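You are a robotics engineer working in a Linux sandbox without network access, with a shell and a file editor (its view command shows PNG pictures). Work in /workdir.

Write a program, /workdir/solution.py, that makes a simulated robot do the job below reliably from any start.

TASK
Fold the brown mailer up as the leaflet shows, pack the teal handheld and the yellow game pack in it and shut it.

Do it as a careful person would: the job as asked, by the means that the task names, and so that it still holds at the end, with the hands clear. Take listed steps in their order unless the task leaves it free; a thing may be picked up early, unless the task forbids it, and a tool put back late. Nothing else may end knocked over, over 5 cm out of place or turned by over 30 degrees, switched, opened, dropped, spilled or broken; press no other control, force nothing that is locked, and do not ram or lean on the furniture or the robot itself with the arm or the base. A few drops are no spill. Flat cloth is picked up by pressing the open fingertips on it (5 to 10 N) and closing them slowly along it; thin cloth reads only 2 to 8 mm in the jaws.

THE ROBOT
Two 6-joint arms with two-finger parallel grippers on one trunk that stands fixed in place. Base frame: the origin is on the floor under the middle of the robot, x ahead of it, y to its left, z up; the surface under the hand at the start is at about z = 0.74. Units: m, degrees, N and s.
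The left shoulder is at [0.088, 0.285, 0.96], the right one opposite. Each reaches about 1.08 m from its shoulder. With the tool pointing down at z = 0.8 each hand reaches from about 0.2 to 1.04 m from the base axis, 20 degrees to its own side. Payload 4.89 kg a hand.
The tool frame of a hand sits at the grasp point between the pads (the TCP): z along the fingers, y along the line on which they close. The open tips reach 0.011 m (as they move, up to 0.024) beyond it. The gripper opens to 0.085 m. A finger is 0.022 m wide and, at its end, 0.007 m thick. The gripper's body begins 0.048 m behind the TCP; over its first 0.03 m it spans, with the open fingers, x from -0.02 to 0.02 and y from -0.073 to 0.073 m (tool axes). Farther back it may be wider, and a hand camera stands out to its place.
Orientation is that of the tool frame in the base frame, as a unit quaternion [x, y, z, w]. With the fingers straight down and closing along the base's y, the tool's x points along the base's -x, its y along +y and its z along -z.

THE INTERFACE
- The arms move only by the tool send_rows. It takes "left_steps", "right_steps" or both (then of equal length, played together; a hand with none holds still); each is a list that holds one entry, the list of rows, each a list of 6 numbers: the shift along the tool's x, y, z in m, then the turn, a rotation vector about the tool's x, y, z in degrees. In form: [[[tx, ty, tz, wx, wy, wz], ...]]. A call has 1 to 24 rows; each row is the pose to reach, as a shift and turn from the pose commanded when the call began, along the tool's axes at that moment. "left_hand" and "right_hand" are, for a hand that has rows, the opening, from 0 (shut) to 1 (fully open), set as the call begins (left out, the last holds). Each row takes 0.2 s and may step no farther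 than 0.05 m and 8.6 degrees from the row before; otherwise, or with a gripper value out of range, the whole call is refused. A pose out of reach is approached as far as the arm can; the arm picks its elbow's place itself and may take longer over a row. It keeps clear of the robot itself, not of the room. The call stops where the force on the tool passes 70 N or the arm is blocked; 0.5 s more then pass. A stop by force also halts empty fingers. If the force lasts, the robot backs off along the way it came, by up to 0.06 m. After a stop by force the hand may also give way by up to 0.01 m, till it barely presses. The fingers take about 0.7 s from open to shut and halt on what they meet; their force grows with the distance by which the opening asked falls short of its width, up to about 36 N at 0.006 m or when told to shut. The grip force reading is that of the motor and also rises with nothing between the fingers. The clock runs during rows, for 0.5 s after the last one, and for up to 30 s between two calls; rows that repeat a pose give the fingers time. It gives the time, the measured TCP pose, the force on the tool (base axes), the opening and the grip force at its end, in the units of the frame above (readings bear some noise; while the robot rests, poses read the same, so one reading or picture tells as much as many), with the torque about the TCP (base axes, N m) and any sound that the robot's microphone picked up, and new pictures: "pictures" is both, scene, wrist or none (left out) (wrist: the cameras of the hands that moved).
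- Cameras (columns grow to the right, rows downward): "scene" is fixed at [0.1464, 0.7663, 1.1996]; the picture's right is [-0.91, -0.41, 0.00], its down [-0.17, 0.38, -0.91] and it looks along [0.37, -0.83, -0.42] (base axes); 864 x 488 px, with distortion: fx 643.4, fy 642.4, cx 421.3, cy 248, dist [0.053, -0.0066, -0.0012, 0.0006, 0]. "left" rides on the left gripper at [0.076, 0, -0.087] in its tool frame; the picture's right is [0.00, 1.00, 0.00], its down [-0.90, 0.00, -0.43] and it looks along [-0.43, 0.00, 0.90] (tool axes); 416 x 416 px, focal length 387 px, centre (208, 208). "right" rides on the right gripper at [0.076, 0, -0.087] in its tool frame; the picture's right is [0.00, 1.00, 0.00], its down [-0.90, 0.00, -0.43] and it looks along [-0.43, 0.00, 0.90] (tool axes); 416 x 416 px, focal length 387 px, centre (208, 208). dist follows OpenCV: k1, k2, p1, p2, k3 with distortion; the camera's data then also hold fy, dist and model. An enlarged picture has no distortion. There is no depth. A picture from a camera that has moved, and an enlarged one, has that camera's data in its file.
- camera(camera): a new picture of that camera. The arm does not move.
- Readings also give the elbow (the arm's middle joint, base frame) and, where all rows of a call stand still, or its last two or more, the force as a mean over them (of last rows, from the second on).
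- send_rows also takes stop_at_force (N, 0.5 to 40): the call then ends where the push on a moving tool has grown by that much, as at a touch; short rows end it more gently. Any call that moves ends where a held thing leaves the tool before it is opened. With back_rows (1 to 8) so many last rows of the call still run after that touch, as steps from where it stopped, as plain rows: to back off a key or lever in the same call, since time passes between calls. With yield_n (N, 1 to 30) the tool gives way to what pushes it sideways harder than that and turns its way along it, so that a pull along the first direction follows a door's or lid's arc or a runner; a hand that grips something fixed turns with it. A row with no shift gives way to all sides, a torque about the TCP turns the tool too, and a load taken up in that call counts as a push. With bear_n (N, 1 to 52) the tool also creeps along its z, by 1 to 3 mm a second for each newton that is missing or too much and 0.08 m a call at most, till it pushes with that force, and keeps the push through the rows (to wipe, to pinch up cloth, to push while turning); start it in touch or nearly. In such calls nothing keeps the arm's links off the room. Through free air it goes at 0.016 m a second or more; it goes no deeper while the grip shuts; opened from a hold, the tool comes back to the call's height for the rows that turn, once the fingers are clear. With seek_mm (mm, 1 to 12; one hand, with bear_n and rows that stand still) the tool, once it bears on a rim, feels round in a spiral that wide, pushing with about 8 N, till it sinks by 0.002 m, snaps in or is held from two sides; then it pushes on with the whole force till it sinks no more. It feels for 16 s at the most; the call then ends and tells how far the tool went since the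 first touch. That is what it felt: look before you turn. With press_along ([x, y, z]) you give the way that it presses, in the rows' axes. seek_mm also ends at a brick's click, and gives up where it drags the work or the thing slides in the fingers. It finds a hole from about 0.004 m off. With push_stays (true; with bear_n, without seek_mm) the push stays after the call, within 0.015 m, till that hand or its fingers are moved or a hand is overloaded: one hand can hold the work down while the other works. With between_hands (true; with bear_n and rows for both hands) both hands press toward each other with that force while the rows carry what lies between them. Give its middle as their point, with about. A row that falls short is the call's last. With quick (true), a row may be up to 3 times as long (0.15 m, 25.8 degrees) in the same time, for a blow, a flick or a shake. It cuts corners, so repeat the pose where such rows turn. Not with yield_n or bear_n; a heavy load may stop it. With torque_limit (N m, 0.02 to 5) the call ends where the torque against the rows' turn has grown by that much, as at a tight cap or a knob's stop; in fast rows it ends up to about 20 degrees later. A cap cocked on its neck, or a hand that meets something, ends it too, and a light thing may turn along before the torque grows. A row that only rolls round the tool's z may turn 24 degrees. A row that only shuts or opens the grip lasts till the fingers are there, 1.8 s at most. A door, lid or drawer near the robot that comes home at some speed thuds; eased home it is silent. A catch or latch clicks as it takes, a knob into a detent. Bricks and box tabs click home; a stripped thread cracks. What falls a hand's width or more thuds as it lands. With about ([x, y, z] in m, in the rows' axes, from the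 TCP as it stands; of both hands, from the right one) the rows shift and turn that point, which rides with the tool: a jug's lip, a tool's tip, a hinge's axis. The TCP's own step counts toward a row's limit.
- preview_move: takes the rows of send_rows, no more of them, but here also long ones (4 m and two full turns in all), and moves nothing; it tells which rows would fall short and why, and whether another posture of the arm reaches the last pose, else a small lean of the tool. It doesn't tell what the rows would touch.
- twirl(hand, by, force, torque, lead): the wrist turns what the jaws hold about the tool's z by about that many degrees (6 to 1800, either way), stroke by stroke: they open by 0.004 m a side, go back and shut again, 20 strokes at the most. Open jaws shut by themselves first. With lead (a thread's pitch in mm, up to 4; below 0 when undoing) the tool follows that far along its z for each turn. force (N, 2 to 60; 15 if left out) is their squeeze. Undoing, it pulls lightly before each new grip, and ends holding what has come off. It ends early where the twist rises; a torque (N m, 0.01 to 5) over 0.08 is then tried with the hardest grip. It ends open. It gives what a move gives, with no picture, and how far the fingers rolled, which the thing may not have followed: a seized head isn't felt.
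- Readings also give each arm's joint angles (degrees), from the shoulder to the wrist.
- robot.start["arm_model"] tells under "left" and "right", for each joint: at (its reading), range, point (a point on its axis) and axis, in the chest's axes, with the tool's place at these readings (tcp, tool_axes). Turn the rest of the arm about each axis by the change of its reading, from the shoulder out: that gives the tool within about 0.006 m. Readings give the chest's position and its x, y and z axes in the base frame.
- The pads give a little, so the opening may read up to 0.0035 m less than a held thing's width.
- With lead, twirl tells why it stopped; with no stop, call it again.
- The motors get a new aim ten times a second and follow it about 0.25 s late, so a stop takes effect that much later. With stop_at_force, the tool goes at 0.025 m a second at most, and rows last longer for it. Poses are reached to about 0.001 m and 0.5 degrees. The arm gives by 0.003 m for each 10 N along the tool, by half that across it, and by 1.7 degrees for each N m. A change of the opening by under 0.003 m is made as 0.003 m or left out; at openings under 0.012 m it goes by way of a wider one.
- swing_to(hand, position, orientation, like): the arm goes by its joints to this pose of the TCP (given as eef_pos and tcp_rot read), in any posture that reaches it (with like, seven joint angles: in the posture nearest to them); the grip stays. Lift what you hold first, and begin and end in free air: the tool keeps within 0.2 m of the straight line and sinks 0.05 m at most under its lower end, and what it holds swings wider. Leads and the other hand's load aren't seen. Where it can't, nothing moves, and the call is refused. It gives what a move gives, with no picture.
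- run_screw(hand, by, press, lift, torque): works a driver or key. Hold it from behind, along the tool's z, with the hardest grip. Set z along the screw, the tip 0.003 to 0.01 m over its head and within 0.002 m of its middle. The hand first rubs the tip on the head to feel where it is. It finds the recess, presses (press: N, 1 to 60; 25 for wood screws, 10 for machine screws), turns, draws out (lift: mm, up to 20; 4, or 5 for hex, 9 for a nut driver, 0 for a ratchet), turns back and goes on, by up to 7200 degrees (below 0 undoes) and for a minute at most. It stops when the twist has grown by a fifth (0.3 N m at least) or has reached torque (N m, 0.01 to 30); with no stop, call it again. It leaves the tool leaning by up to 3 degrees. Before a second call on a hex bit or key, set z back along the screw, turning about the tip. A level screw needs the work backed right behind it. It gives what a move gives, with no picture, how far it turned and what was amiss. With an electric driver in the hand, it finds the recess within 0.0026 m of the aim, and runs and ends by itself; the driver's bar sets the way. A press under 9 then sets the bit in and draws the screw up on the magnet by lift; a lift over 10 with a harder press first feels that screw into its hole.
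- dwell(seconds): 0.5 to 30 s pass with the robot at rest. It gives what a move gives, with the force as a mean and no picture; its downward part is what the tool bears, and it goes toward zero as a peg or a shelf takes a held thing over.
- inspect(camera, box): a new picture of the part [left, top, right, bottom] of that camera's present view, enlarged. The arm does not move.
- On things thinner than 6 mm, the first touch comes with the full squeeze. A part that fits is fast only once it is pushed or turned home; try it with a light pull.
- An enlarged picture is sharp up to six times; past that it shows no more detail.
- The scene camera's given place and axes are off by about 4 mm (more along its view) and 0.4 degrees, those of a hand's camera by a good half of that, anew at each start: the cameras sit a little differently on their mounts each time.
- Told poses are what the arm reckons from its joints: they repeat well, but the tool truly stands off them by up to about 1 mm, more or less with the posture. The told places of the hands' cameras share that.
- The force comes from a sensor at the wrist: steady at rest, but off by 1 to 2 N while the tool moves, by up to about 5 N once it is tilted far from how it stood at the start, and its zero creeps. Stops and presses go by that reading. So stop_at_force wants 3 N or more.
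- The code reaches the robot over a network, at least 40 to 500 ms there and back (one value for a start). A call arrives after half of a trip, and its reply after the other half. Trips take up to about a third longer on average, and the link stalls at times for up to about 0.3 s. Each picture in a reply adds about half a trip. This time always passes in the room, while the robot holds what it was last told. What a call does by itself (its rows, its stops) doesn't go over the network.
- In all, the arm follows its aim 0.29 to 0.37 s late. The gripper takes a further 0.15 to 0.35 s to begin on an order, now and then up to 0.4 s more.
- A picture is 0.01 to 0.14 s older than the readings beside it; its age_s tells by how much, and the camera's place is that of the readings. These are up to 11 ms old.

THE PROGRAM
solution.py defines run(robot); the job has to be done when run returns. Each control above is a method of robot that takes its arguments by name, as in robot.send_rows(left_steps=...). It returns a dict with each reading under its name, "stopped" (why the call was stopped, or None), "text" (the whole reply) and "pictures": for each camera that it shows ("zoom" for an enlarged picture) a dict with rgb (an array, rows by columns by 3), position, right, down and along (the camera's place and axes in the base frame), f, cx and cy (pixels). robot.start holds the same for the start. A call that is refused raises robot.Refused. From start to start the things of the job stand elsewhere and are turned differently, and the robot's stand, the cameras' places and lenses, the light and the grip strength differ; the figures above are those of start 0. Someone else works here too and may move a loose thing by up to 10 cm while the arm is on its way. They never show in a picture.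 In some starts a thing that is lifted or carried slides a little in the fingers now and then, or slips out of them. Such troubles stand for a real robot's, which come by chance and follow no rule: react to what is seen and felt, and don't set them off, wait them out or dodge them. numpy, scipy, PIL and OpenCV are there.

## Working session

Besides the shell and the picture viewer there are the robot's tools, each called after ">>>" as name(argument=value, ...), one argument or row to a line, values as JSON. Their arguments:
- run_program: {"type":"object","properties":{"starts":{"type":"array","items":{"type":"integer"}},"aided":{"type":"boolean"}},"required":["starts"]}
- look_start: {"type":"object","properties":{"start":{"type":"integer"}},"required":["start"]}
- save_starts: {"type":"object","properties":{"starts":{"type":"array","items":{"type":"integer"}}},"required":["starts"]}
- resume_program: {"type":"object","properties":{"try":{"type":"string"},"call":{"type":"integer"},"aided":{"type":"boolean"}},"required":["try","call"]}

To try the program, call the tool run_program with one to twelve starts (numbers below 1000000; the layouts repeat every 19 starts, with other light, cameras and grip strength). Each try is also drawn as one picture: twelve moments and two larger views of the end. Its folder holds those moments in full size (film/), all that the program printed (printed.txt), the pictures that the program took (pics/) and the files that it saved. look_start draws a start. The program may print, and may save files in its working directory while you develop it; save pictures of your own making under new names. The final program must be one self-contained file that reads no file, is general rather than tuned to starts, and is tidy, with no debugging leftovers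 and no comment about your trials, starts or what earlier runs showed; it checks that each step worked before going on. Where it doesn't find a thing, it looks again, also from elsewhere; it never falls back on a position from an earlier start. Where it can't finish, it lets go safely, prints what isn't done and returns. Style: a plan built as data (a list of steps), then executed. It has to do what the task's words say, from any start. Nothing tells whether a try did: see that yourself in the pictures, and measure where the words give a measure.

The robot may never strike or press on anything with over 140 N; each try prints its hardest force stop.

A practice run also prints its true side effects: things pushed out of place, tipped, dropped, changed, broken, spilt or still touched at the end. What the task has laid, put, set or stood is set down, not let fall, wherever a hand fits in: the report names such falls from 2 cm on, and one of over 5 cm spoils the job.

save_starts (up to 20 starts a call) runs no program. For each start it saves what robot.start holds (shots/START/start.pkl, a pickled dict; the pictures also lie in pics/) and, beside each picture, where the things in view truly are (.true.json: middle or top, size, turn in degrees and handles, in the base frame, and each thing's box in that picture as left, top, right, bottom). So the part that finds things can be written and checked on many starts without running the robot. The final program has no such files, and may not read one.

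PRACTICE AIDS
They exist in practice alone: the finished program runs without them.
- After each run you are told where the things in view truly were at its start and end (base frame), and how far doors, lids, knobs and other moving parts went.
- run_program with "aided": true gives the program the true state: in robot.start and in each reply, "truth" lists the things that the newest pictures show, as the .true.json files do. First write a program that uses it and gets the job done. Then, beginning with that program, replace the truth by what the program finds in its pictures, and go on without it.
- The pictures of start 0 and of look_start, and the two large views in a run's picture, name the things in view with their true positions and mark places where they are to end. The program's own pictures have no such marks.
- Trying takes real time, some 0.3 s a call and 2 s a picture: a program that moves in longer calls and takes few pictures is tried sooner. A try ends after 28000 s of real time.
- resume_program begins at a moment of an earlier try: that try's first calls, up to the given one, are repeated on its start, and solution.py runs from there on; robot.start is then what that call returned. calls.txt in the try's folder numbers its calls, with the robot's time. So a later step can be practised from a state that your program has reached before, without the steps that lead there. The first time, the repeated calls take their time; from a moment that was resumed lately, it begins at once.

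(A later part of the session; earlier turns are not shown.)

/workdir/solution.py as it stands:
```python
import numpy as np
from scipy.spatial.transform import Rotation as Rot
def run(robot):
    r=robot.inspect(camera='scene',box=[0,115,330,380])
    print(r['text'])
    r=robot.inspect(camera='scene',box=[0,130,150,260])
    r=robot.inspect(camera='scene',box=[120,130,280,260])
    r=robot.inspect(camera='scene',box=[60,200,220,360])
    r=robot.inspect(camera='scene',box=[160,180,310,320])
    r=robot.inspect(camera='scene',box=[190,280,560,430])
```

View /workdir/tmp/a.png

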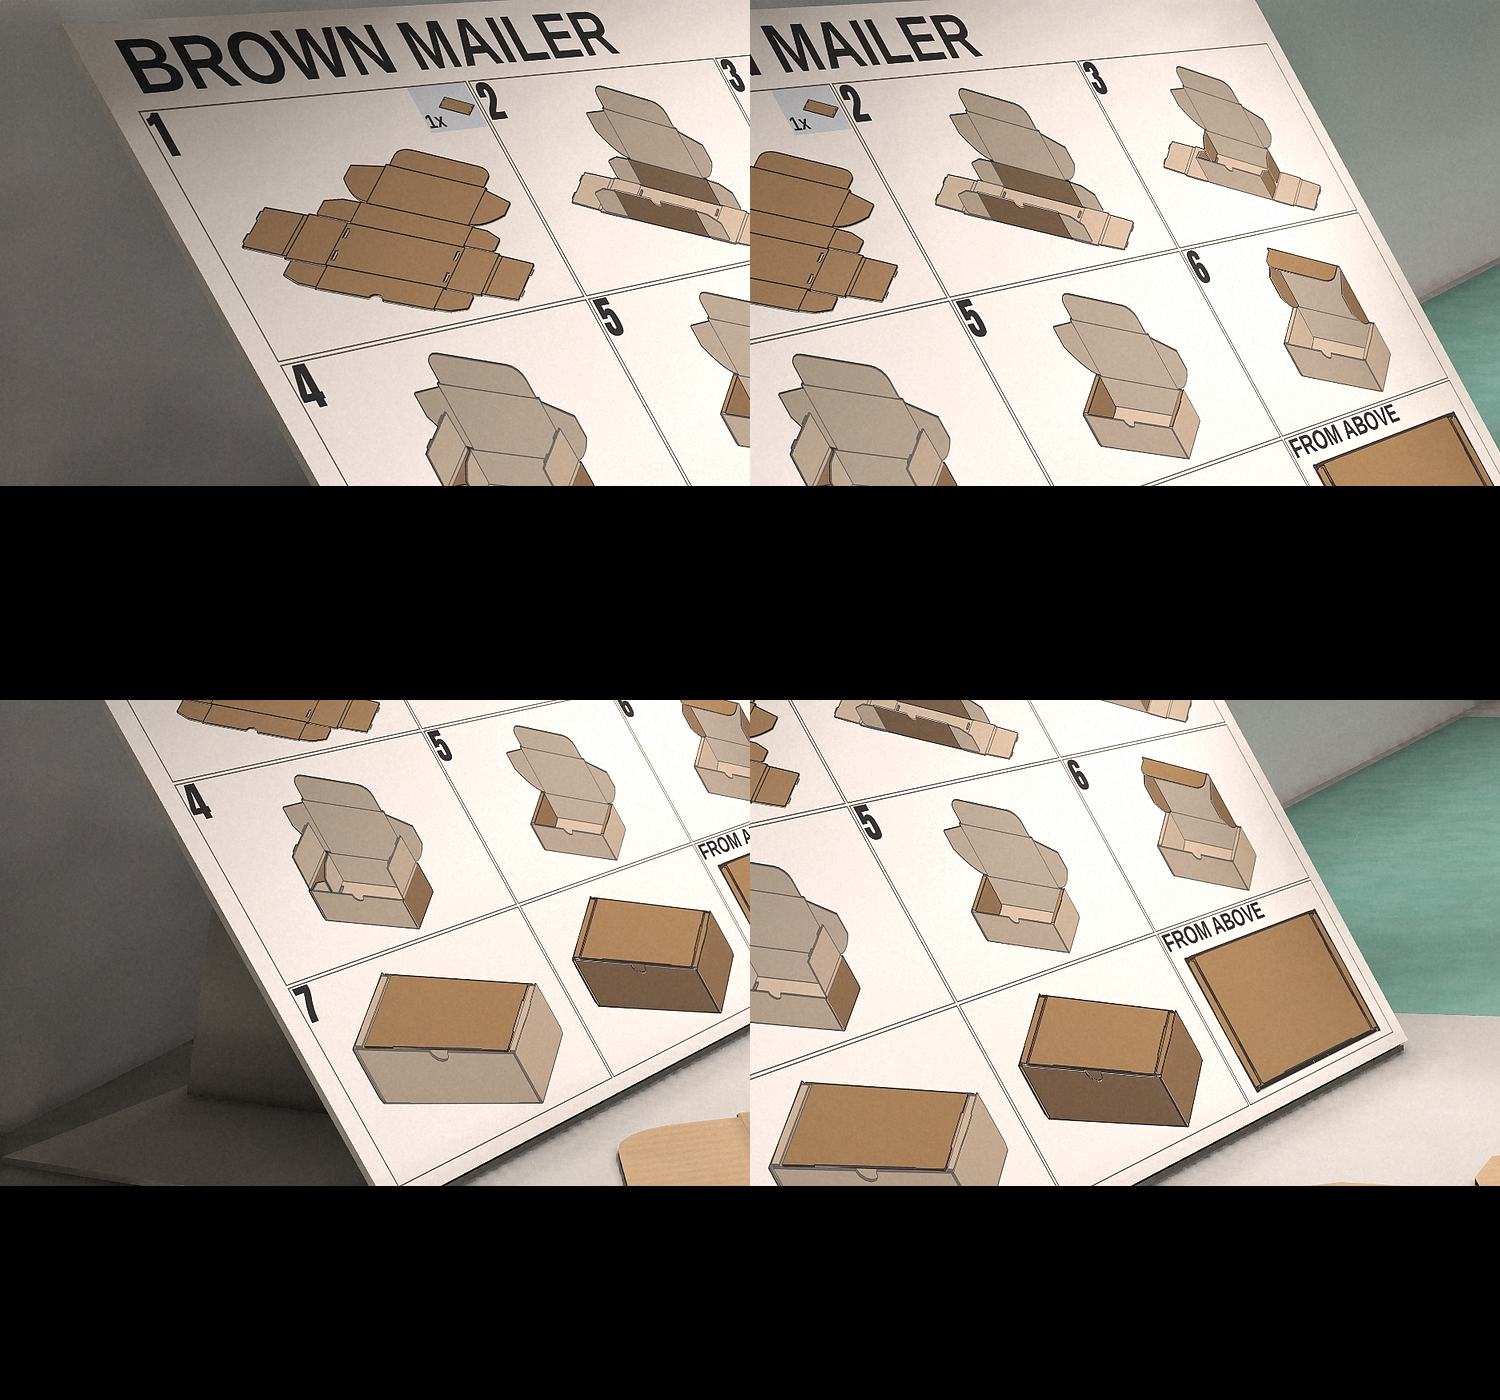

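```bash
mkdir -p /workdir/dev; cd /workdir; cat > dev/lib.py <<'E'
import numpy as np, pickle
from scipy.spatial.transform import Rotation as Rot
np.set_printoptions(precision=1,suppress=True,linewidth=200)
SIDES=('left','right')
def unit(v):
    v=np.asarray(v,float); return v/np.linalg.norm(v)
def pose(p,R=None):
    T=np.eye(4); T[:3,3]=p
    if R is not None: T[:3,:3]=R
    return T
def rot(axis,deg): return Rot.from_rotvec(unit(axis)*np.radians(deg)).as_matrix()
def aim(z,x):
    z=unit(z); x=np.asarray(x,float); x=unit(x-z*(x@z)); return np.column_stack([x,np.cross(z,x),z])
def between(A,B,s):
    w=Rot.from_matrix(A[:3,:3].T@B[:3,:3]).as_rotvec()
    return pose(A[:3,3]+(B[:3,3]-A[:3,3])*s,A[:3,:3]@Rot.from_rotvec(w*s).as_matrix())
def gap(A,B):
    return np.linalg.norm(A[:3,3]-B[:3,3]),np.degrees(Rot.from_matrix(A[:3,:3].T@B[:3,:3]).magnitude())
class Rig:
    def __init__(s,robot):
        s.robot=robot; s.last=robot.start; s.cmd={h:s.measured(h) for h in SIDES}; s.T={}; s.note(robot.start); s.B=np.eye(4)
    def note(s,r):
        if 'left_eef_pos' in r: s.last=r
        t=r.get('truth')
        if t:
            if isinstance(t,dict): t=t.get('things',t)
            s.seen={x['name']:x for x in t}; s.T.update(s.seen)
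    def measured(s,h): return pose(s.last[h+'_eef_pos'],Rot.from_quat(s.last[h+'_tcp_rot']).as_matrix())
    def force(s,h): return np.array(s.last[h+'_ft_force'])
    def true_box(s):
        m=s.T['brown mailer']; c=m['centre']
        s.B=pose([c[0],c[1],0.74],rot([0,0,1],m['yaw'])); return s.B
    def P(s,p,R):
        return s.B@pose(np.array(p,float)/1000,R)
    def local(s,h):
        return (np.linalg.inv(s.B)@s.measured(h))[:3,3]*1000
    def move(s,left=None,right=None,step=0.04,turn=8.0,grip=None,hold=0,**kw):
        ways={h:(w if isinstance(w,list) else [w]) for h,w in (('left',left),('right',right)) if w is not None}
        for h in (grip or {}): ways.setdefault(h,[s.cmd[h]])
        n=max(len(w) for w in ways.values())
        rows={h:[] for h in ways}; at={h:s.cmd[h] for h in ways}
        for i in range(n):
            to={h:w[min(i,len(w)-1)] for h,w in ways.items()}
            k=max(1,*[int(np.ceil(max(gap(at[h],to[h])[0]/step,gap(at[h],to[h])[1]/turn)-1e-6)) for h in ways])
            for h in ways: rows[h]+=[between(at[h],to[h],(j+1)/k) for j in range(k)]
            at=to
        for h in ways: rows[h]+=[at[h]]*hold
        N=len(next(iter(rows.values())))
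        pics=kw.pop('pictures',None)
        for a in range(0,N,24):
            args=dict(kw)
            for h in ways:
                inv=np.linalg.inv(s.cmd[h]); rel=[inv@T for T in rows[h][a:a+24]]
                args[h+'_steps']=[[[*map(float,T[:3,3]),*map(float,np.degrees(Rot.from_matrix(T[:3,:3]).as_rotvec()))] for T in rel]]
                if grip and h in grip and a==0: args[h+'_hand']=float(np.clip(grip[h]/85,0,1))
            if pics and a+24>=N: args['pictures']=pics
            r=s.robot.send_rows(**args); s.note(r)
            if r['stopped']:
                print('STOPPED:',r['stopped'])
                for h in ways: s.cmd[h]=s.measured(h)
                return r
            for h in ways:
                s.cmd[h]=rows[h][a:a+24][-1]
                d=gap(s.cmd[h],s.measured(h))
                if d[0]>0.006 or d[1]>3: print('SHORT',h,d,[l for l in r['text'].split('\n') if not l.startswith(('left_','right_','chest','t:'))])
        return r
    def look(s,cam='scene'):
        r=s.robot.camera(camera=cam); s.note(r); return r
    def angles(s,tag=''):
        short=lambda n:''.join(w[0] for w in n.split()[2:]) 
        m=s.seen.get('brown mailer',{})
        print(tag,'|',' '.join(f"{short(n)}={x['now']:.0f}" for n,x in sorted(s.seen.items()) if 'now' in x),'|',m.get('centre'),m.get('yaw'),m.get('tilt'))
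    def state(s,tag=''):
        print(tag,'t=%.1f'%s.last['t'],*[f"{h[0].upper()} p{s.local(h)} f{s.B[:3,:3].T@s.force(h)} g{s.last[h+'_finger_gap']*1000:.1f}" for h in SIDES], [l for l in s.last['text'].split('\n') if not l.startswith(('left_','right_','chest','t:'))] or '')
E
cat > dev/e1.py <<'E'
def run(robot):
    g=Rig(robot); print(type(robot.start['truth'])); g.true_box()
    D=aim([0,0,-1],[0,-1,0])
    # camera straight down
    def camdown(u,v,h):
        R=rot([1,0,0],0)@D
        R=R@rot([0,1,0],25.4)
        c=np.array([76,0,-87.]); return g.P(np.array([u,v,h])-R@c,R)
    g.move(left=g.P([-350,0,300],D),right=camdown(0,60,480),pictures='wrist'); g.state()
    for (u,v) in [(150,0),(100,130),(60,230),(80,-80)]:
        g.move(right=camdown(u,v,330)); g.state()
        robot.inspect(camera='right',box=[108,108,308,308])
    g.move(right=g.P([60,0,120],D),grip={'right':0},hold=4); g.state()
    r=g.move(right=g.P([60,0,30],D)); g.state()
    r=g.move(right=g.P([60,0,5],D),step=0.002,stop_at_force=4); g.state(); print(r['text'])
    g.move(right=g.P([60,0,40],D)); g.state()
    g.move(right=g.P([200,150,40],D)); g.state()
    r=g.move(right=g.P([200,150,5],D),step=0.002,stop_at_force=4); g.state()
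    g.move(right=g.P([200,150,40],D),grip={'right':85},hold=3); g.state()
    r=g.move(right=g.P([200,150,5],D),step=0.002,stop_at_force=4); g.state()
    g.move(right=g.P([200,150,40],D),grip={'right':40},hold=3); g.state()
    r=g.move(right=g.P([200,150,5],D),step=0.002,stop_at_force=4); g.state()
    g.move(right=g.P([200,150,140],D))
    g.move(right=g.P([60,0,140],D),grip={'right':0})
    H=aim([1,0,-0.47],[0,0,1])
    g.move(left=g.P([-200,0,140],H)); g.state()
    g.look('left'); robot.inspect(camera='left',box=[108,108,308,308])
    g.move(right=g.P([60,0,140],D@rot([0,0,1],90)))
    g.look('left'); robot.inspect(camera='left',box=[108,108,308,308])
    g.move(grip={'right':85},hold=4)
    g.look('left')
E
cat > mk.sh <<'E'
#!/bin/bash
cd /workdir; cat "$@" > solution.py; python3 -m py_compile solution.py
E
chmod +x mk.sh; ./mk.sh dev/lib.py dev/e1.py
```

```text
(no output)
```

>>> run_program(
  starts=[4],
  aided=true,
)

```text
start 4: the program ran to its end; ended at 40 s after 29 calls; force stops 0; side effects: none; picture: runs/003_start4/film.png
truly, at the start (base frame, m): brown mailer middle [0.49, 0.09, 0.741], turned -96.0 degrees; teal handheld middle [0.609, -0.185, 0.749], turned 32.0 degrees; brown mailer inside top [0.494, 0.09, 0.743], turned -96.0 degrees; yellow game pack middle [0.657, 0.272, 0.748], turned -140.0 degrees; yellow cloth middle [0.69, -0.363, 0.756], its own corners [[0.665, -0.295, 0.741], [0.614, -0.378, 0.741], [0.744, -0.483, 0.741], [0.784, -0.305, 0.741]], 34% lying open; brown mailer right lid wing middle [0.649, -0.034, 0.741], turned to 0.0 degrees (shut 90.0, open 0.0); brown mailer right back ear middle [0.561, -0.036, 0.741], turned to 0.0 degrees (shut 90.0, open 0.0); brown mailer right inner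 wall middle [0.469, -0.1, 0.741], turned to 0.0 degrees (shut 90.0, open 0.0); mailer leaflet middle [0.927, -0.043, 0.873], turned -97.0 degrees; brown mailer right wall top middle [0.473, -0.068, 0.741], turned to 0.0 degrees (shut 90.0, open 0.0); brown mailer left inner wall middle [0.51, 0.279, 0.741], turned to 0.0 degrees (shut 90.0, open 0.0); brown mailer right outer wall middle [0.476, -0.035, 0.741], turned to -0.0 degrees (shut 90.0, open 0.0); brown mailer left wall top middle [0.507, 0.247, 0.741], turned to 0.0 degrees (shut 90.0, open 0.0); brown mailer left back ear middle [0.586, 0.198, 0.741], turned to 0.0 degrees (shut 90.0, open 0.0); brown mailer left lid wing middle [0.671, 0.177, 0.741], turned to 0.0 degrees (shut 90.0, open 0.0); brown mailer left outer wall middle [0.503, 0.215, 0.741], turned to -0.0 degrees (shut 90.0, open 0.0)
truly, at the end (base frame, m): brown mailer middle [0.49, 0.09, 0.741], turned -96.0 degrees; teal handheld middle [0.61, -0.189, 0.749], turned 29.0 degrees; brown mailer inside top [0.494, 0.09, 0.743], turned -96.0 degrees; yellow game pack middle [0.657, 0.272, 0.748], turned -140.0 degrees; brown mailer left inner wall middle [0.51, 0.279, 0.741], turned to -0.0 degrees (shut 90.0, open 0.0); brown mailer left wall top middle [0.507, 0.247, 0.741], turned to -0.0 degrees (shut 90.0, open 0.0); brown mailer right outer wall middle [0.476, -0.035, 0.742], turned to 0.0 degrees (shut 90.0, open 0.0); brown mailer left outer wall middle [0.503, 0.215, 0.741], turned to -0.0 degrees (shut 90.0, open 0.0); brown mailer right wall top middle [0.473, -0.068, 0.742], turned to -0.0 degrees (shut 90.0, open 0.0); brown mailer right back ear middle [0.561, -0.036, 0.742], turned to 0.0 degrees (shut 90.0, open 0.0); brown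 mailer back wall middle [0.575, 0.081, 0.741], turned to -0.0 degrees (shut 90.0, open 0.0); brown mailer right front ear middle [0.393, -0.018, 0.742], turned to 0.0 degrees (shut 90.0, open 0.0); brown mailer front wall middle [0.404, 0.099, 0.742], turned to 0.0 degrees (shut 90.0, open 0.0); brown mailer left back ear middle [0.586, 0.198, 0.741], turned to -0.0 degrees (shut 90.0, open 0.0); brown mailer left front ear middle [0.418, 0.216, 0.742], turned to -0.0 degrees (shut 90.0, open 0.0); brown mailer right inner wall middle [0.469, -0.1, 0.742], turned to -0.0 degrees (shut 90.0, open 0.0)
truly, parts that move: brown mailer right lid wing turns from 90 (shut) to 0 (open) degrees: 0 at the start, 0 to 0 on the way, 0 at the end; brown mailer right back ear turns from 90 (shut) to 0 (open) degrees: 0 at the start, 0 to 0 on the way, 0 at the end; brown mailer right inner wall turns from 90 (shut) to 0 (open) degrees: 0 at the start, 0 to 0 on the way, -0 at the end; brown mailer right wall top turns from 90 (shut) to 0 (open) degrees: 0 at the start, 0 to 0 on the way, -0 at the end; brown mailer left inner wall turns from 90 (shut) to 0 (open) degrees: 0 at the start, 0 to 0 on the way, -0 at the end; brown mailer right outer wall turns from 90 (shut) to 0 (open) degrees: -0 at the start, -0 to -0 on the way, 0 at the end; brown mailer left wall top turns from 90 (shut) to 0 (open) degrees: 0 at the start, 0 to 0 on the way, -0 at the end; brown mailer left back ear turns from 90 (shut) to 0 (open) degrees: 0 at the start, 0 to 0 on the way, -0 at the end
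on the tool changed by as much as was asked; the commanded pose now lies on the row's line, as far along as the tool got
 t=16.1 L p[-350.     0.7  300. ] f[0.3 0.2 0.3] g85.3 R p[59.8  0.8 39.7] f[-0.1 -0.3 -0.6] g0.0 ["right joints allow a turn about the tool's z of: [130.0, -210.0]"]
 t=18.0 L p[-350.     0.7  300. ] f[0.2 0.5 0.4] g85.3 R p[200.5 150.4  40.4] f[ 0.2 -0.6  0.4] g0.0 ["right joints allow a turn about the tool's z of: [150.0, -190.0]"]
STOPPED: stopped in row 11 (right hand): the force on the tool changed by as much as was asked; the commanded pose now lies on the row's line, as far along as the tool got
 t=20.7 L p[-350.     0.7  300. ] f[0.1 0.6 0.4] g85.3 R p[200.2 150.3  23.9] f[ 0.6 -0.  -0.4] g0.0 ["right joints allow a turn about the tool's z of: [150.0, -190.0]", "stopped in row 11 (right hand): the force on the tool changed by as much as was asked; the commanded pose now lies on the row's line, as far along as the tool got"]
 t=22.2 L p[-350.     0.7  300. ] f[0.1 0.3 0.6] g85.3 R p[199.8 149.7  40. ] f[ 0.  -1.  -0.2] g84.7 ["right joints allow a turn about the tool's z of: [150.0, -190.0]"]
STOPPED: stopped in row 9 (right hand): the force on the tool changed by as much as was asked; the commanded pose now lies on the row's line, as far along as the tool got
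 t=24.5 L p[-350.     0.7  300. ] f[-0.   0.4  0.7] g85.3 R p[199.6 150.1  28.6] f[-0.2 -1.2  1.1] g85.3 ["right joints allow a turn about the tool's z of: [150.0, -190.0]", "stopped in row 9 (right hand): the force on the tool changed by as much as was asked; the commanded pose now lies on the row's line, as far along as the tool got"]
 t=26.0 L p[-350.     0.7  300. ] f[0.3 0.5 0.6] g85.3 R p[200.4 149.3  40.5] f[-0.4 -0.4  0.2] g40.0 ["right joints allow a turn about the tool's z of: [150.0, -190.0]"]
STOPPED: stopped in row 3 (right hand): the force on the tool changed by as much as was asked; the commanded pose now lies on the row's line, as far along as the tool got
 t=27.1 L p[-350.     0.7  300. ] f[-0.1  0.5  0.6] g85.3 R p[200.3 149.3  40.5] f[ 0.  -0.2  0. ] g40.0 ["right joints allow a turn about the tool's z of: [150.0, -190.0]", "stopped in row 3 (right hand): the force on the tool changed by as much as was asked; the commanded pose now lies on the row's line, as far along as the tool got"]
 t=33.9 L p[-200.2    0.8  140.3] f[-1.   0.8  0.8] g85.3 R p[ 59.9   1.3 140.2] f[ 0.7 -0.  -0.1] g0.0 ["left joints allow a turn about the tool's z of: [210.0, -140.0]"]
```

```bash
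cd /workdir; ls runs/*/pics | tail -40
```

```text
002_zoom.json
002_zoom.png
003_zoom.json
003_zoom.png
004_zoom.json
004_zoom.png
005_zoom.json
005_zoom.png
006_zoom.json
006_zoom.png

runs/003_start4/pics:
000_left.json
000_left.png
000_right.json
000_right.png
000_scene.json
000_scene.png
001_left.json
001_left.png
001_right.json
001_right.png
003_zoom.json
003_zoom.png
006_zoom.json
006_zoom.png
008_zoom.json
008_zoom.png
010_zoom.json
010_zoom.png
028_left.json
028_left.png
029_zoom.json
029_zoom.png
032_left.json
032_left.png
033_zoom.json
033_zoom.png
035_left.json
035_left.png
```

```bash
cd /workdir; cut -c1-170 runs/003_start4/printed.txt | head -40; cat > dev/mont.py <<'E'
import sys
from PIL import Image, ImageDraw
out=sys.argv[1]; cols=int(sys.argv[2]); w=int(sys.argv[3]); fs=sys.argv[4:]
ims=[Image.open(f).convert('RGB') for f in fs]
ims=[i.resize((w,int(i.size[1]*w/i.size[0])),Image.LANCZOS) for i in ims]
h=max(i.size[1] for i in ims)
W=Image.new('RGB',(w*cols,h*((len(ims)+cols-1)//cols)))
for j,i in enumerate(ims):
    ImageDraw.Draw(i).text((3,3),fs[j].split('/')[-1],fill=(255,0,0))
    W.paste(i,((j%cols)*w,(j//cols)*h))
W.save(out)
E
cd runs/003_start4/pics; python3 ../../../dev/mont.py ../../../tmp/a.png 3 520 001_right.png 0*_zoom.png 028_left.png 035_left.png; python3 -c "
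from PIL import Image; print(Image.open('003_zoom.png').size)"; cat 003_zoom.json
```

```text
<class 'list'>
 t=2.6 L p[-350.2    0.7  299.9] f[0.8 0.1 0.2] g85.3 R p[  0.3  90.4 368.7] f[ 3.2  0.1 -0.6] g85.3 ["left joints allow a turn about the tool's z of: [150.0, -200.0]", "
 t=4.6 L p[-349.9    0.8  300. ] f[0.4 0.  0.1] g85.3 R p[150.3  30.7 218.8] f[ 1.7  0.5 -0.5] g85.3 ["right joints allow a turn about the tool's z of: [150.0, -200.0]"]
 t=6.2 L p[-350.1    0.7  300. ] f[0.8 0.4 0.2] g85.3 R p[100.7 161.  218.2] f[ 2.7 -0.1 -0.3] g85.3 ["right joints allow a turn about the tool's z of: [150.0, -190.0]"]
SHORT right (np.float64(0.00983846812917354), np.float64(0.3805869350177946)) ['right hand out of reach, approached as far as the arm can: row 3 (row 3: joint 3 at its en
 t=7.7 L p[-350.1    0.7  300. ] f[ 0.5 -0.  -0.2] g85.3 R p[ 64.1 252.4 218.7] f[ 3.8  0.6 -0.7] g85.3 ['right hand out of reach, approached as far as the arm can: row 3
SHORT right (np.float64(0.010281737689331227), np.float64(0.28707593245972074)) ["right joints allow a turn about the tool's z of: [140.0, -200.0]"]
 t=10.3 L p[-350.     0.7  300. ] f[0.4 0.4 0.3] g85.3 R p[ 83.9 -58.  217.3] f[2.2 0.3 0.2] g85.3 ["right joints allow a turn about the tool's z of: [140.0, -200.0]"]
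SHORT right (np.float64(0.01067477877893295), np.float64(0.3645154114864669)) ["right joints allow a turn about the tool's z of: [130.0, -210.0]"]
 t=12.7 L p[-350.     0.7  300. ] f[0.  0.9 0. ] g85.3 R p[ 64.1  -9.9 119.6] f[ 0.3 -0.4 -0.4] g0.0 ["right joints allow a turn about the tool's z of: [130.0, -210.0]"]
SHORT right (np.float64(0.009833535614727265), np.float64(0.3645154114864669)) ["right joints allow a turn about the tool's z of: [130.0, -210.0]"]
 t=14.0 L p[-350.     0.7  300. ] f[0.2 0.5 0.3] g85.3 R p[63.7 -9.1 29.4] f[-0.  -0.9  0.5] g0.0 ["right joints allow a turn about the tool's z of: [130.0, -210.0]"]
STOPPED: stopped in row 4 (right hand): the force on the tool changed by as much as was asked; the commanded pose now lies on the row's line, as far along as the tool got
 t=15.2 L p[-350.     0.7  300. ] f[0.5 0.5 0.3] g85.3 R p[63.7 -9.4 26.9] f[-0.  -0.8  0.5] g0.0 ["right joints allow a turn about the tool's z of: [130.0, -210.0]", "st
t: 15.2
left_eef_pos: [0.5273, 0.438, 1.04]
left_tcp_rot: [0.054, 0.999, 0.001, 0.001]
left_ft_force: [0.4, -0.5, 0.3]
left_wrist_torque: [0.07, 0.04, 0.0]
left_finger_gap: 0.0853
left_grip_force: 0.1
left_joint angles: [-18.8, -4.2, 0.0, 109.3, 105.2, 90.1, -25.0]
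left_elbow: [0.0328, 0.4028, 1.3841]
right_eef_pos: [0.474, 0.0276, 0.7669]
right_tcp_rot: [0.052, 0.999, 0.003, 0.001]
right_ft_force: [-0.8, 0.1, 0.5]
right_wrist_torque: [-0.02, -0.13, 0.02]
right_finger_gap: 0.0
right_grip_force: 13.8
right_joint angles: [34.5, 34.7, 0.0, 105.4, 140.4, 89.8, 40.4]
right_elbow: [0.2559, -0.2771, 1.309]
right joints allow a turn about the tool's z of: [130.0, -210.0]
chest position: [-0.0, 0.0002, 0.9601]
chest axes: [[1.0, 0.0, 0.0], [0.0, 1.0, 0.0], [0.0, 0.0, 1.0]]
stopped in row 4 (right hand): the force on the tool changed by as much as was asked; the commanded pose now lies on the row's line, as far along as the tool got
 t=16.1 L p[-350.     0.7  300. ] f[0.3 0.2 0.3] g85.3 R p[59.8  0.8 39.7] f[-0.1 -0.3 -0.6] g0.0 ["right joints allow a turn about the tool's z of: [130.0, -210.0]"]
 t=18.0 L p[-350.     0.7  300. ] f[0.2 0.5 0.4] g85.3 R p[200.5 150.4  40.4] f[ 0.2 -0.6  0.4] g0.0 ["right joints allow a turn about the tool's z of: [150.0, -190.0]"]
STOPPED: stopped in row 11 (right hand): the force on the tool changed by as much as was asked; the commanded pose now lies on the row's line, as far along as the tool go
 t=20.7 L p[-350.     0.7  300. ] f[0.1 0.6 0.4] g85.3 R p[200.2 150.3  23.9] f[ 0.6 -0.  -0.4] g0.0 ["right joints allow a turn about the tool's z of: [150.0, -190.0]", 
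 t=22.2 L p[-350.     0.7  300. ] f[0.1 0.3 0.6] g85.3 R p[199.8 149.7  40. ] f[ 0.  -1.  -0.2] g84.7 ["right joints allow a turn about the tool's z of: [150.0, -190.0]"]
(416, 416)
{"position": [0.4744, -0.0598, 1.0699], "right": [0.1076, 0.9942, 0.0007], "down": [0.9942, -0.1076, 0.0026], "along": [0.0026, 0.0004, -1.0], "f": 804.6, "cx": 208.0, "cy": 208.0, "age_s": 0.03}
```

View /workdir/tmp/a.png

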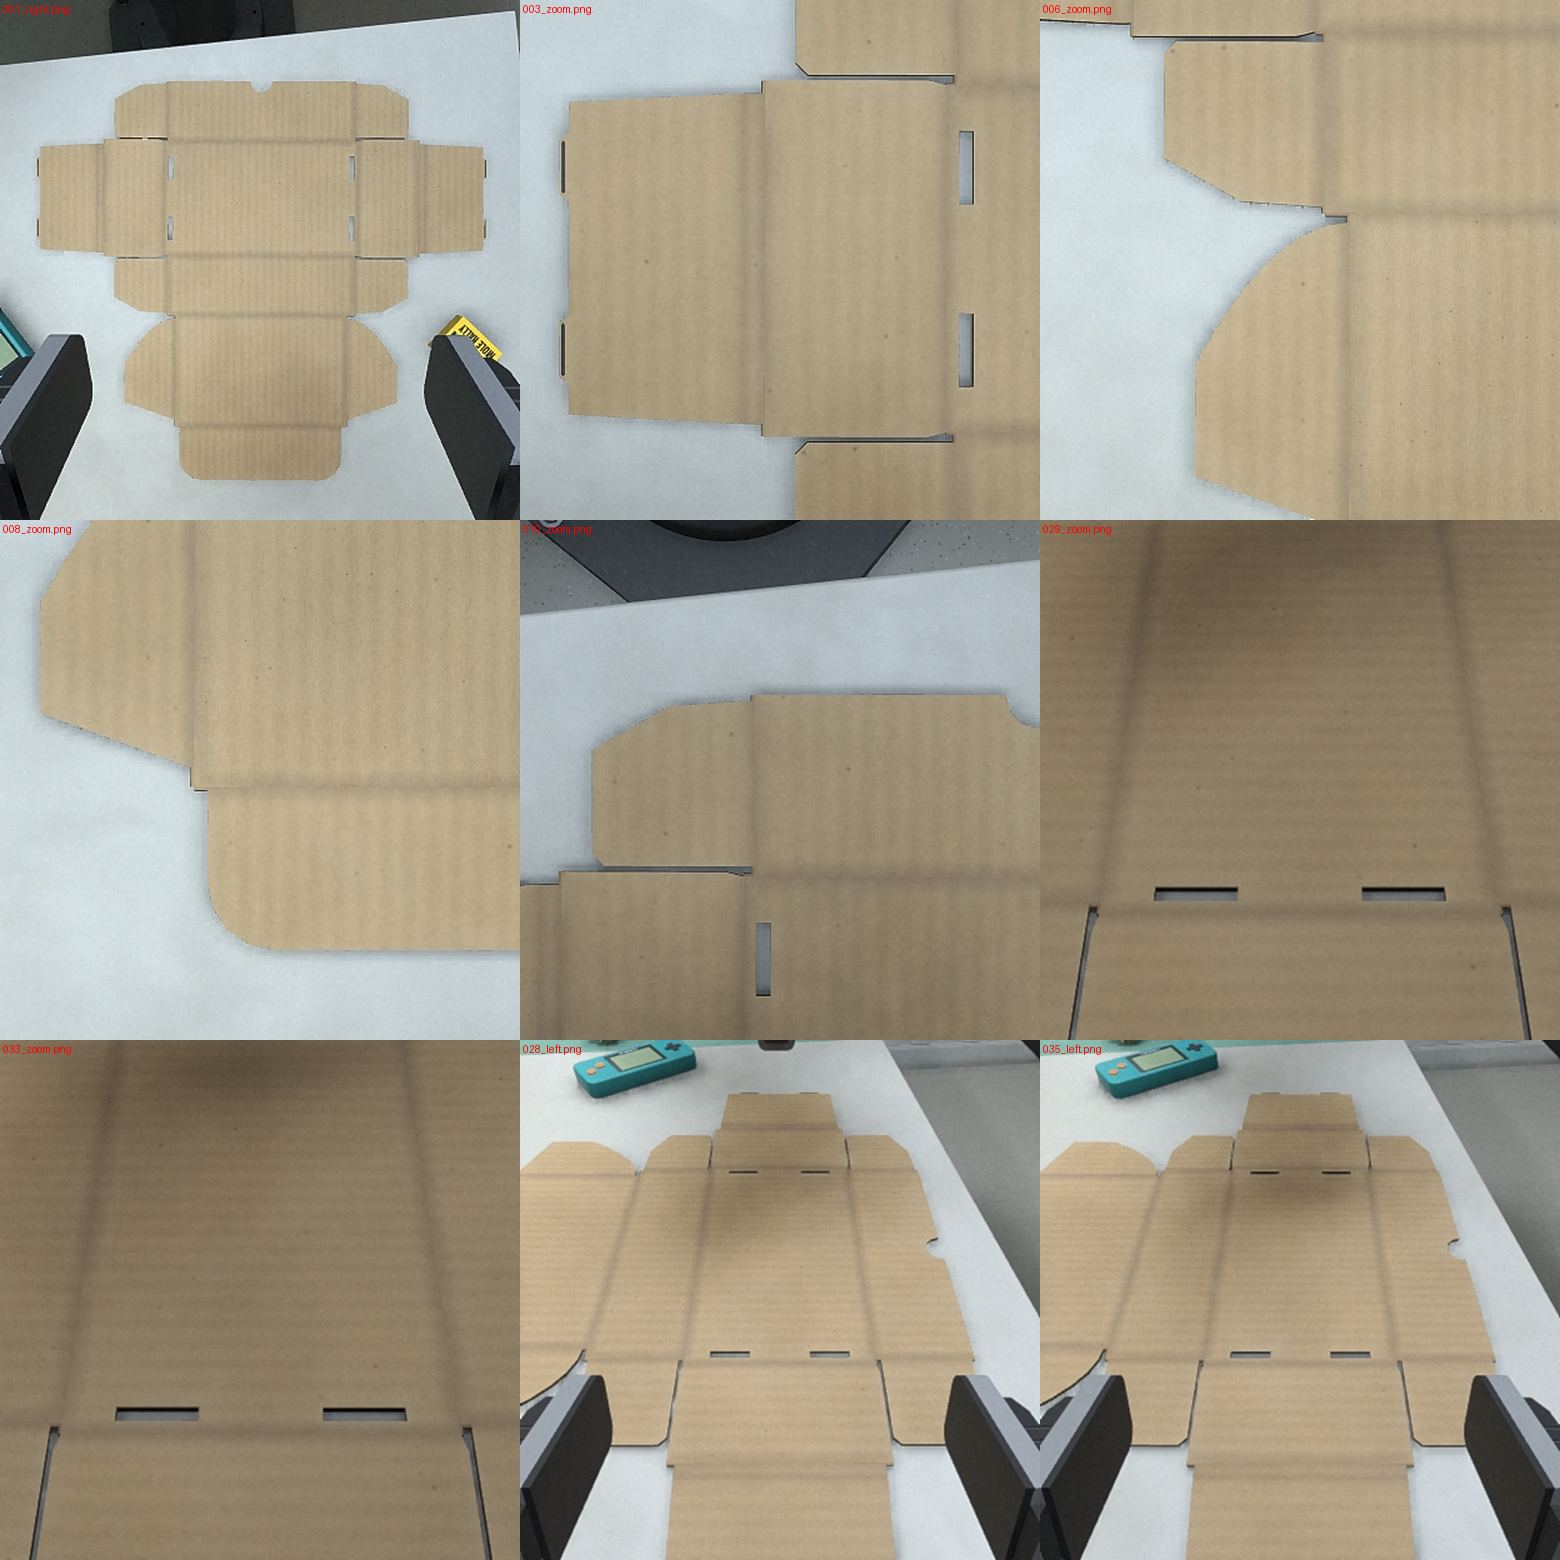

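```bash
cd /workdir; cat > dev/rect.py <<'E'
import json,numpy as np,cv2
def load(p):
    c=json.load(open(p+'.json')); c['rgb']=cv2.imread(p+'.png')[:,:,::-1].copy(); return c
def project(c,P):
    d=P-np.array(c['position']); z=d@np.array(c['along']); x=d@np.array(c['right'])/z; y=d@np.array(c['down'])/z
    if 'dist' in c:
        k1,k2,p1,p2,k3=c['dist']; r=x*x+y*y; k=1+k1*r+k2*r*r+k3*r**3
        x,y=x*k+2*p1*x*y+p2*(r+2*x*x),y*k+p1*(r+2*y*y)+2*p2*x*y
    return np.stack([c['f']*x+c['cx']-0.5,c.get('fy',c['f'])*y+c['cy']-0.5],-1)
def rectify(c,cx,cy,yaw,u0,u1,v0,v1,s,z=0.743,grid=10):
    a=np.radians(yaw); U=np.array([np.cos(a),np.sin(a),0]); V=np.array([-U[1],U[0],0])
    u,v=np.meshgrid(np.arange(u0,u1,1/s),np.arange(v1,v0,-1/s))
    P=np.array([cx,cy,z])+u[...,None]*U/1000+v[...,None]*V/1000
    m=project(c,P).astype(np.float32); im=cv2.remap(c['rgb'],m[...,0],m[...,1],cv2.INTER_CUBIC)
    if grid:
        o=im.copy()
        for g in range(int(np.ceil(u0/grid))*grid,u1,grid):
            x=int(round((g-u0)*s)); cv2.line(o,(x,0),(x,o.shape[0]),(0,0,255),1); cv2.putText(im,str(g),(x+1,10),0,0.35,(255,0,0))
        for g in range(int(np.ceil(v0/grid))*grid,v1,grid):
            y=int(round((v1-g)*s)); cv2.line(o,(0,y),(o.shape[1],y),(0,0,255),1); cv2.putText(im,str(g),(0,y-1),0,0.35,(255,0,0))
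        im=cv2.addWeighted(im,0.75,o,0.25,0)
    return im
E
python3 - <<'E'
import sys; sys.path.insert(0,'dev')
from rect import *
d='runs/003_start4/pics/'
a=rectify(load(d+'003_zoom'),0.49,0.09,-95.7,80,240,-70,70,5)
b=rectify(load(d+'006_zoom'),0.49,0.09,-95.7,20,180,45,185,5)
c=rectify(load(d+'008_zoom'),0.49,0.09,-95.7,-10,150,150,290,5)
e=rectify(load(d+'010_zoom'),0.49,0.09,-95.7,-5,155,-140,0,5)
cv2.imwrite('tmp/a.png',np.vstack([np.hstack([c,b]),np.hstack([e,a])])[:,:,::-1])
E
```

```text
(no output)
```

View /workdir/tmp/a.png

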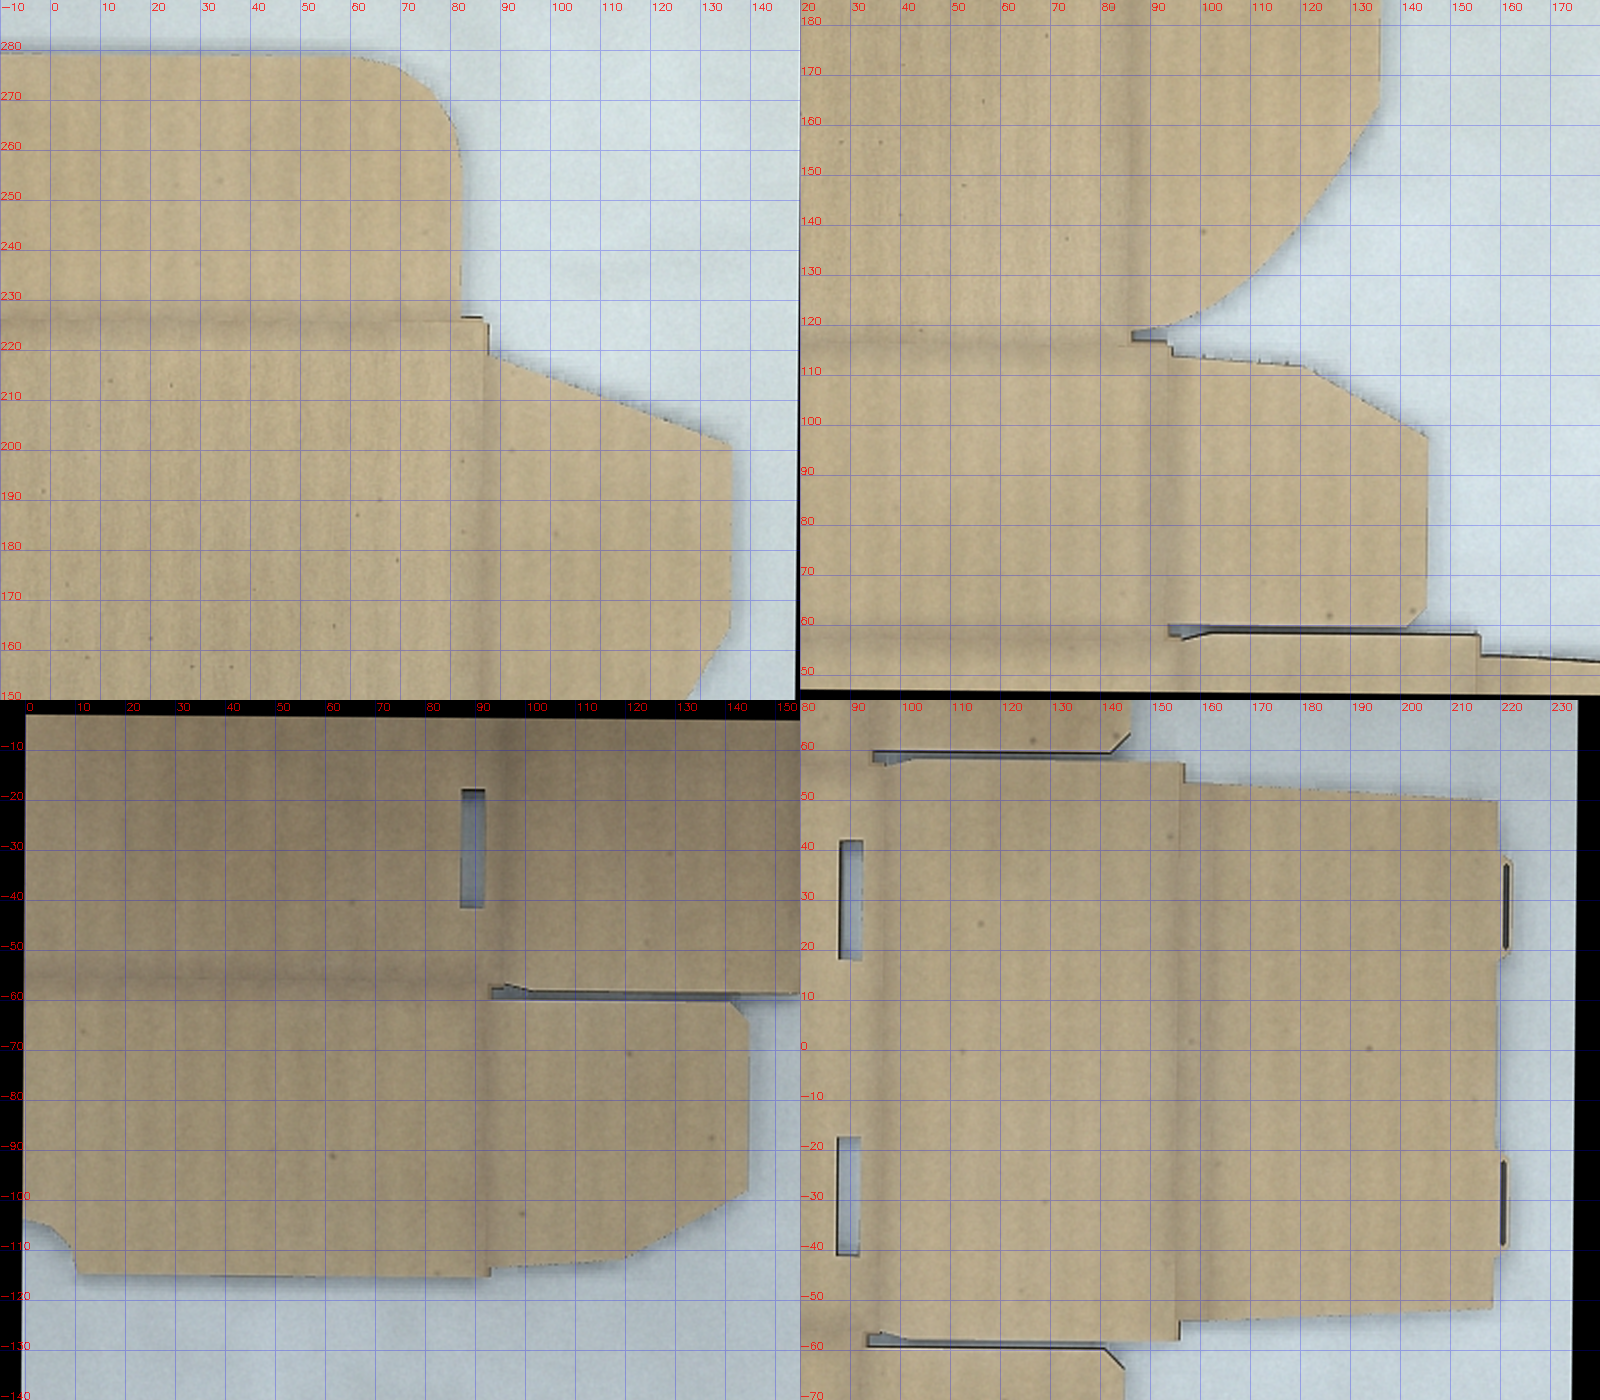

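```bash
cd /workdir; python3 - <<'E'
s=open('dev/lib.py').read()
s=s.replace("""                if d[0]>0.006 or d[1]>3: print('SHORT',h,d,[l for l in r['text'].split('\\n') if not l.startswith(('left_','right_','chest','t:'))])""",
"""                if h+' hand out of reach' in r['text']: print('SHORT',h,d,s.notes()); s.cmd[h]=s.measured(h)""")
s=s.replace("""[l for l in s.last['text'].split('\\n') if not l.startswith(('left_','right_','chest','t:'))] or '')""","""s.notes() or '')
    def notes(s): return [l[:200] for l in s.last['text'].split('\\n') if not l.startswith(('left_','right_','chest','t:','stopped in')) and 'joints allow' not in l]""")
s=s.replace("print('STOPPED:',r['stopped'])","print('STOPPED:',r['stopped'][:70])")
open('dev/lib.py','w').write(s)
E
cat > dev/e2.py <<'E'
def run(robot):
    g=Rig(robot); g.true_box()
    D=aim([0,0,-1],[0,-1,0])
    def tip(p,R): return g.P(np.array(p,float)-R[:,2]*24,R)
    L=rot([0,1,0],-25)@D
    g.move(left=tip([-40,0,60],L),right=tip([235,0,60],D),grip={'left':0,'right':0},hold=2)
    g.move(left=tip([-40,0,12],L),right=tip([235,0,12],D)); g.state()
    g.move(left=tip([-40,0,0],L),step=0.002,stop_at_force=4); g.state()
    g.move(left=pose([0,0,-0.004])@g.cmd['left']); g.state()
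    g.move(right=tip([235,0,-3],D),step=0.002,stop_at_force=4); g.state()
    z=g.local('right')[2]-24+0.6
    g.move(right=tip([228,0,z],D)); g.state()
    g.move(right=tip([218,0,z],D),step=0.001,stop_at_force=4); g.state()
    u=g.local('right')[0]
    for du,dz in [(-0.7,0),(-0.8,2),(-0.9,5),(-1.2,10),(-2.5,20)]:
        g.move(right=tip([u+du,0,z+dz],D),step=0.002,pictures='scene'); g.state(); g.angles()
    for a in [20,30,45,60]:
        r=110
        g.move(right=tip([96+7+r*np.cos(np.radians(a)),0,r*np.sin(np.radians(a))-12],D),step=0.01,pictures='scene'); g.state(); g.angles()
    g.move(right=tip([260,0,60],D),step=0.01,pictures='scene'); g.state(); g.angles()
    robot.dwell(seconds=5); g.look(); g.angles()
E
./mk.sh dev/lib.py dev/e2.py
```

```text
(no output)
```

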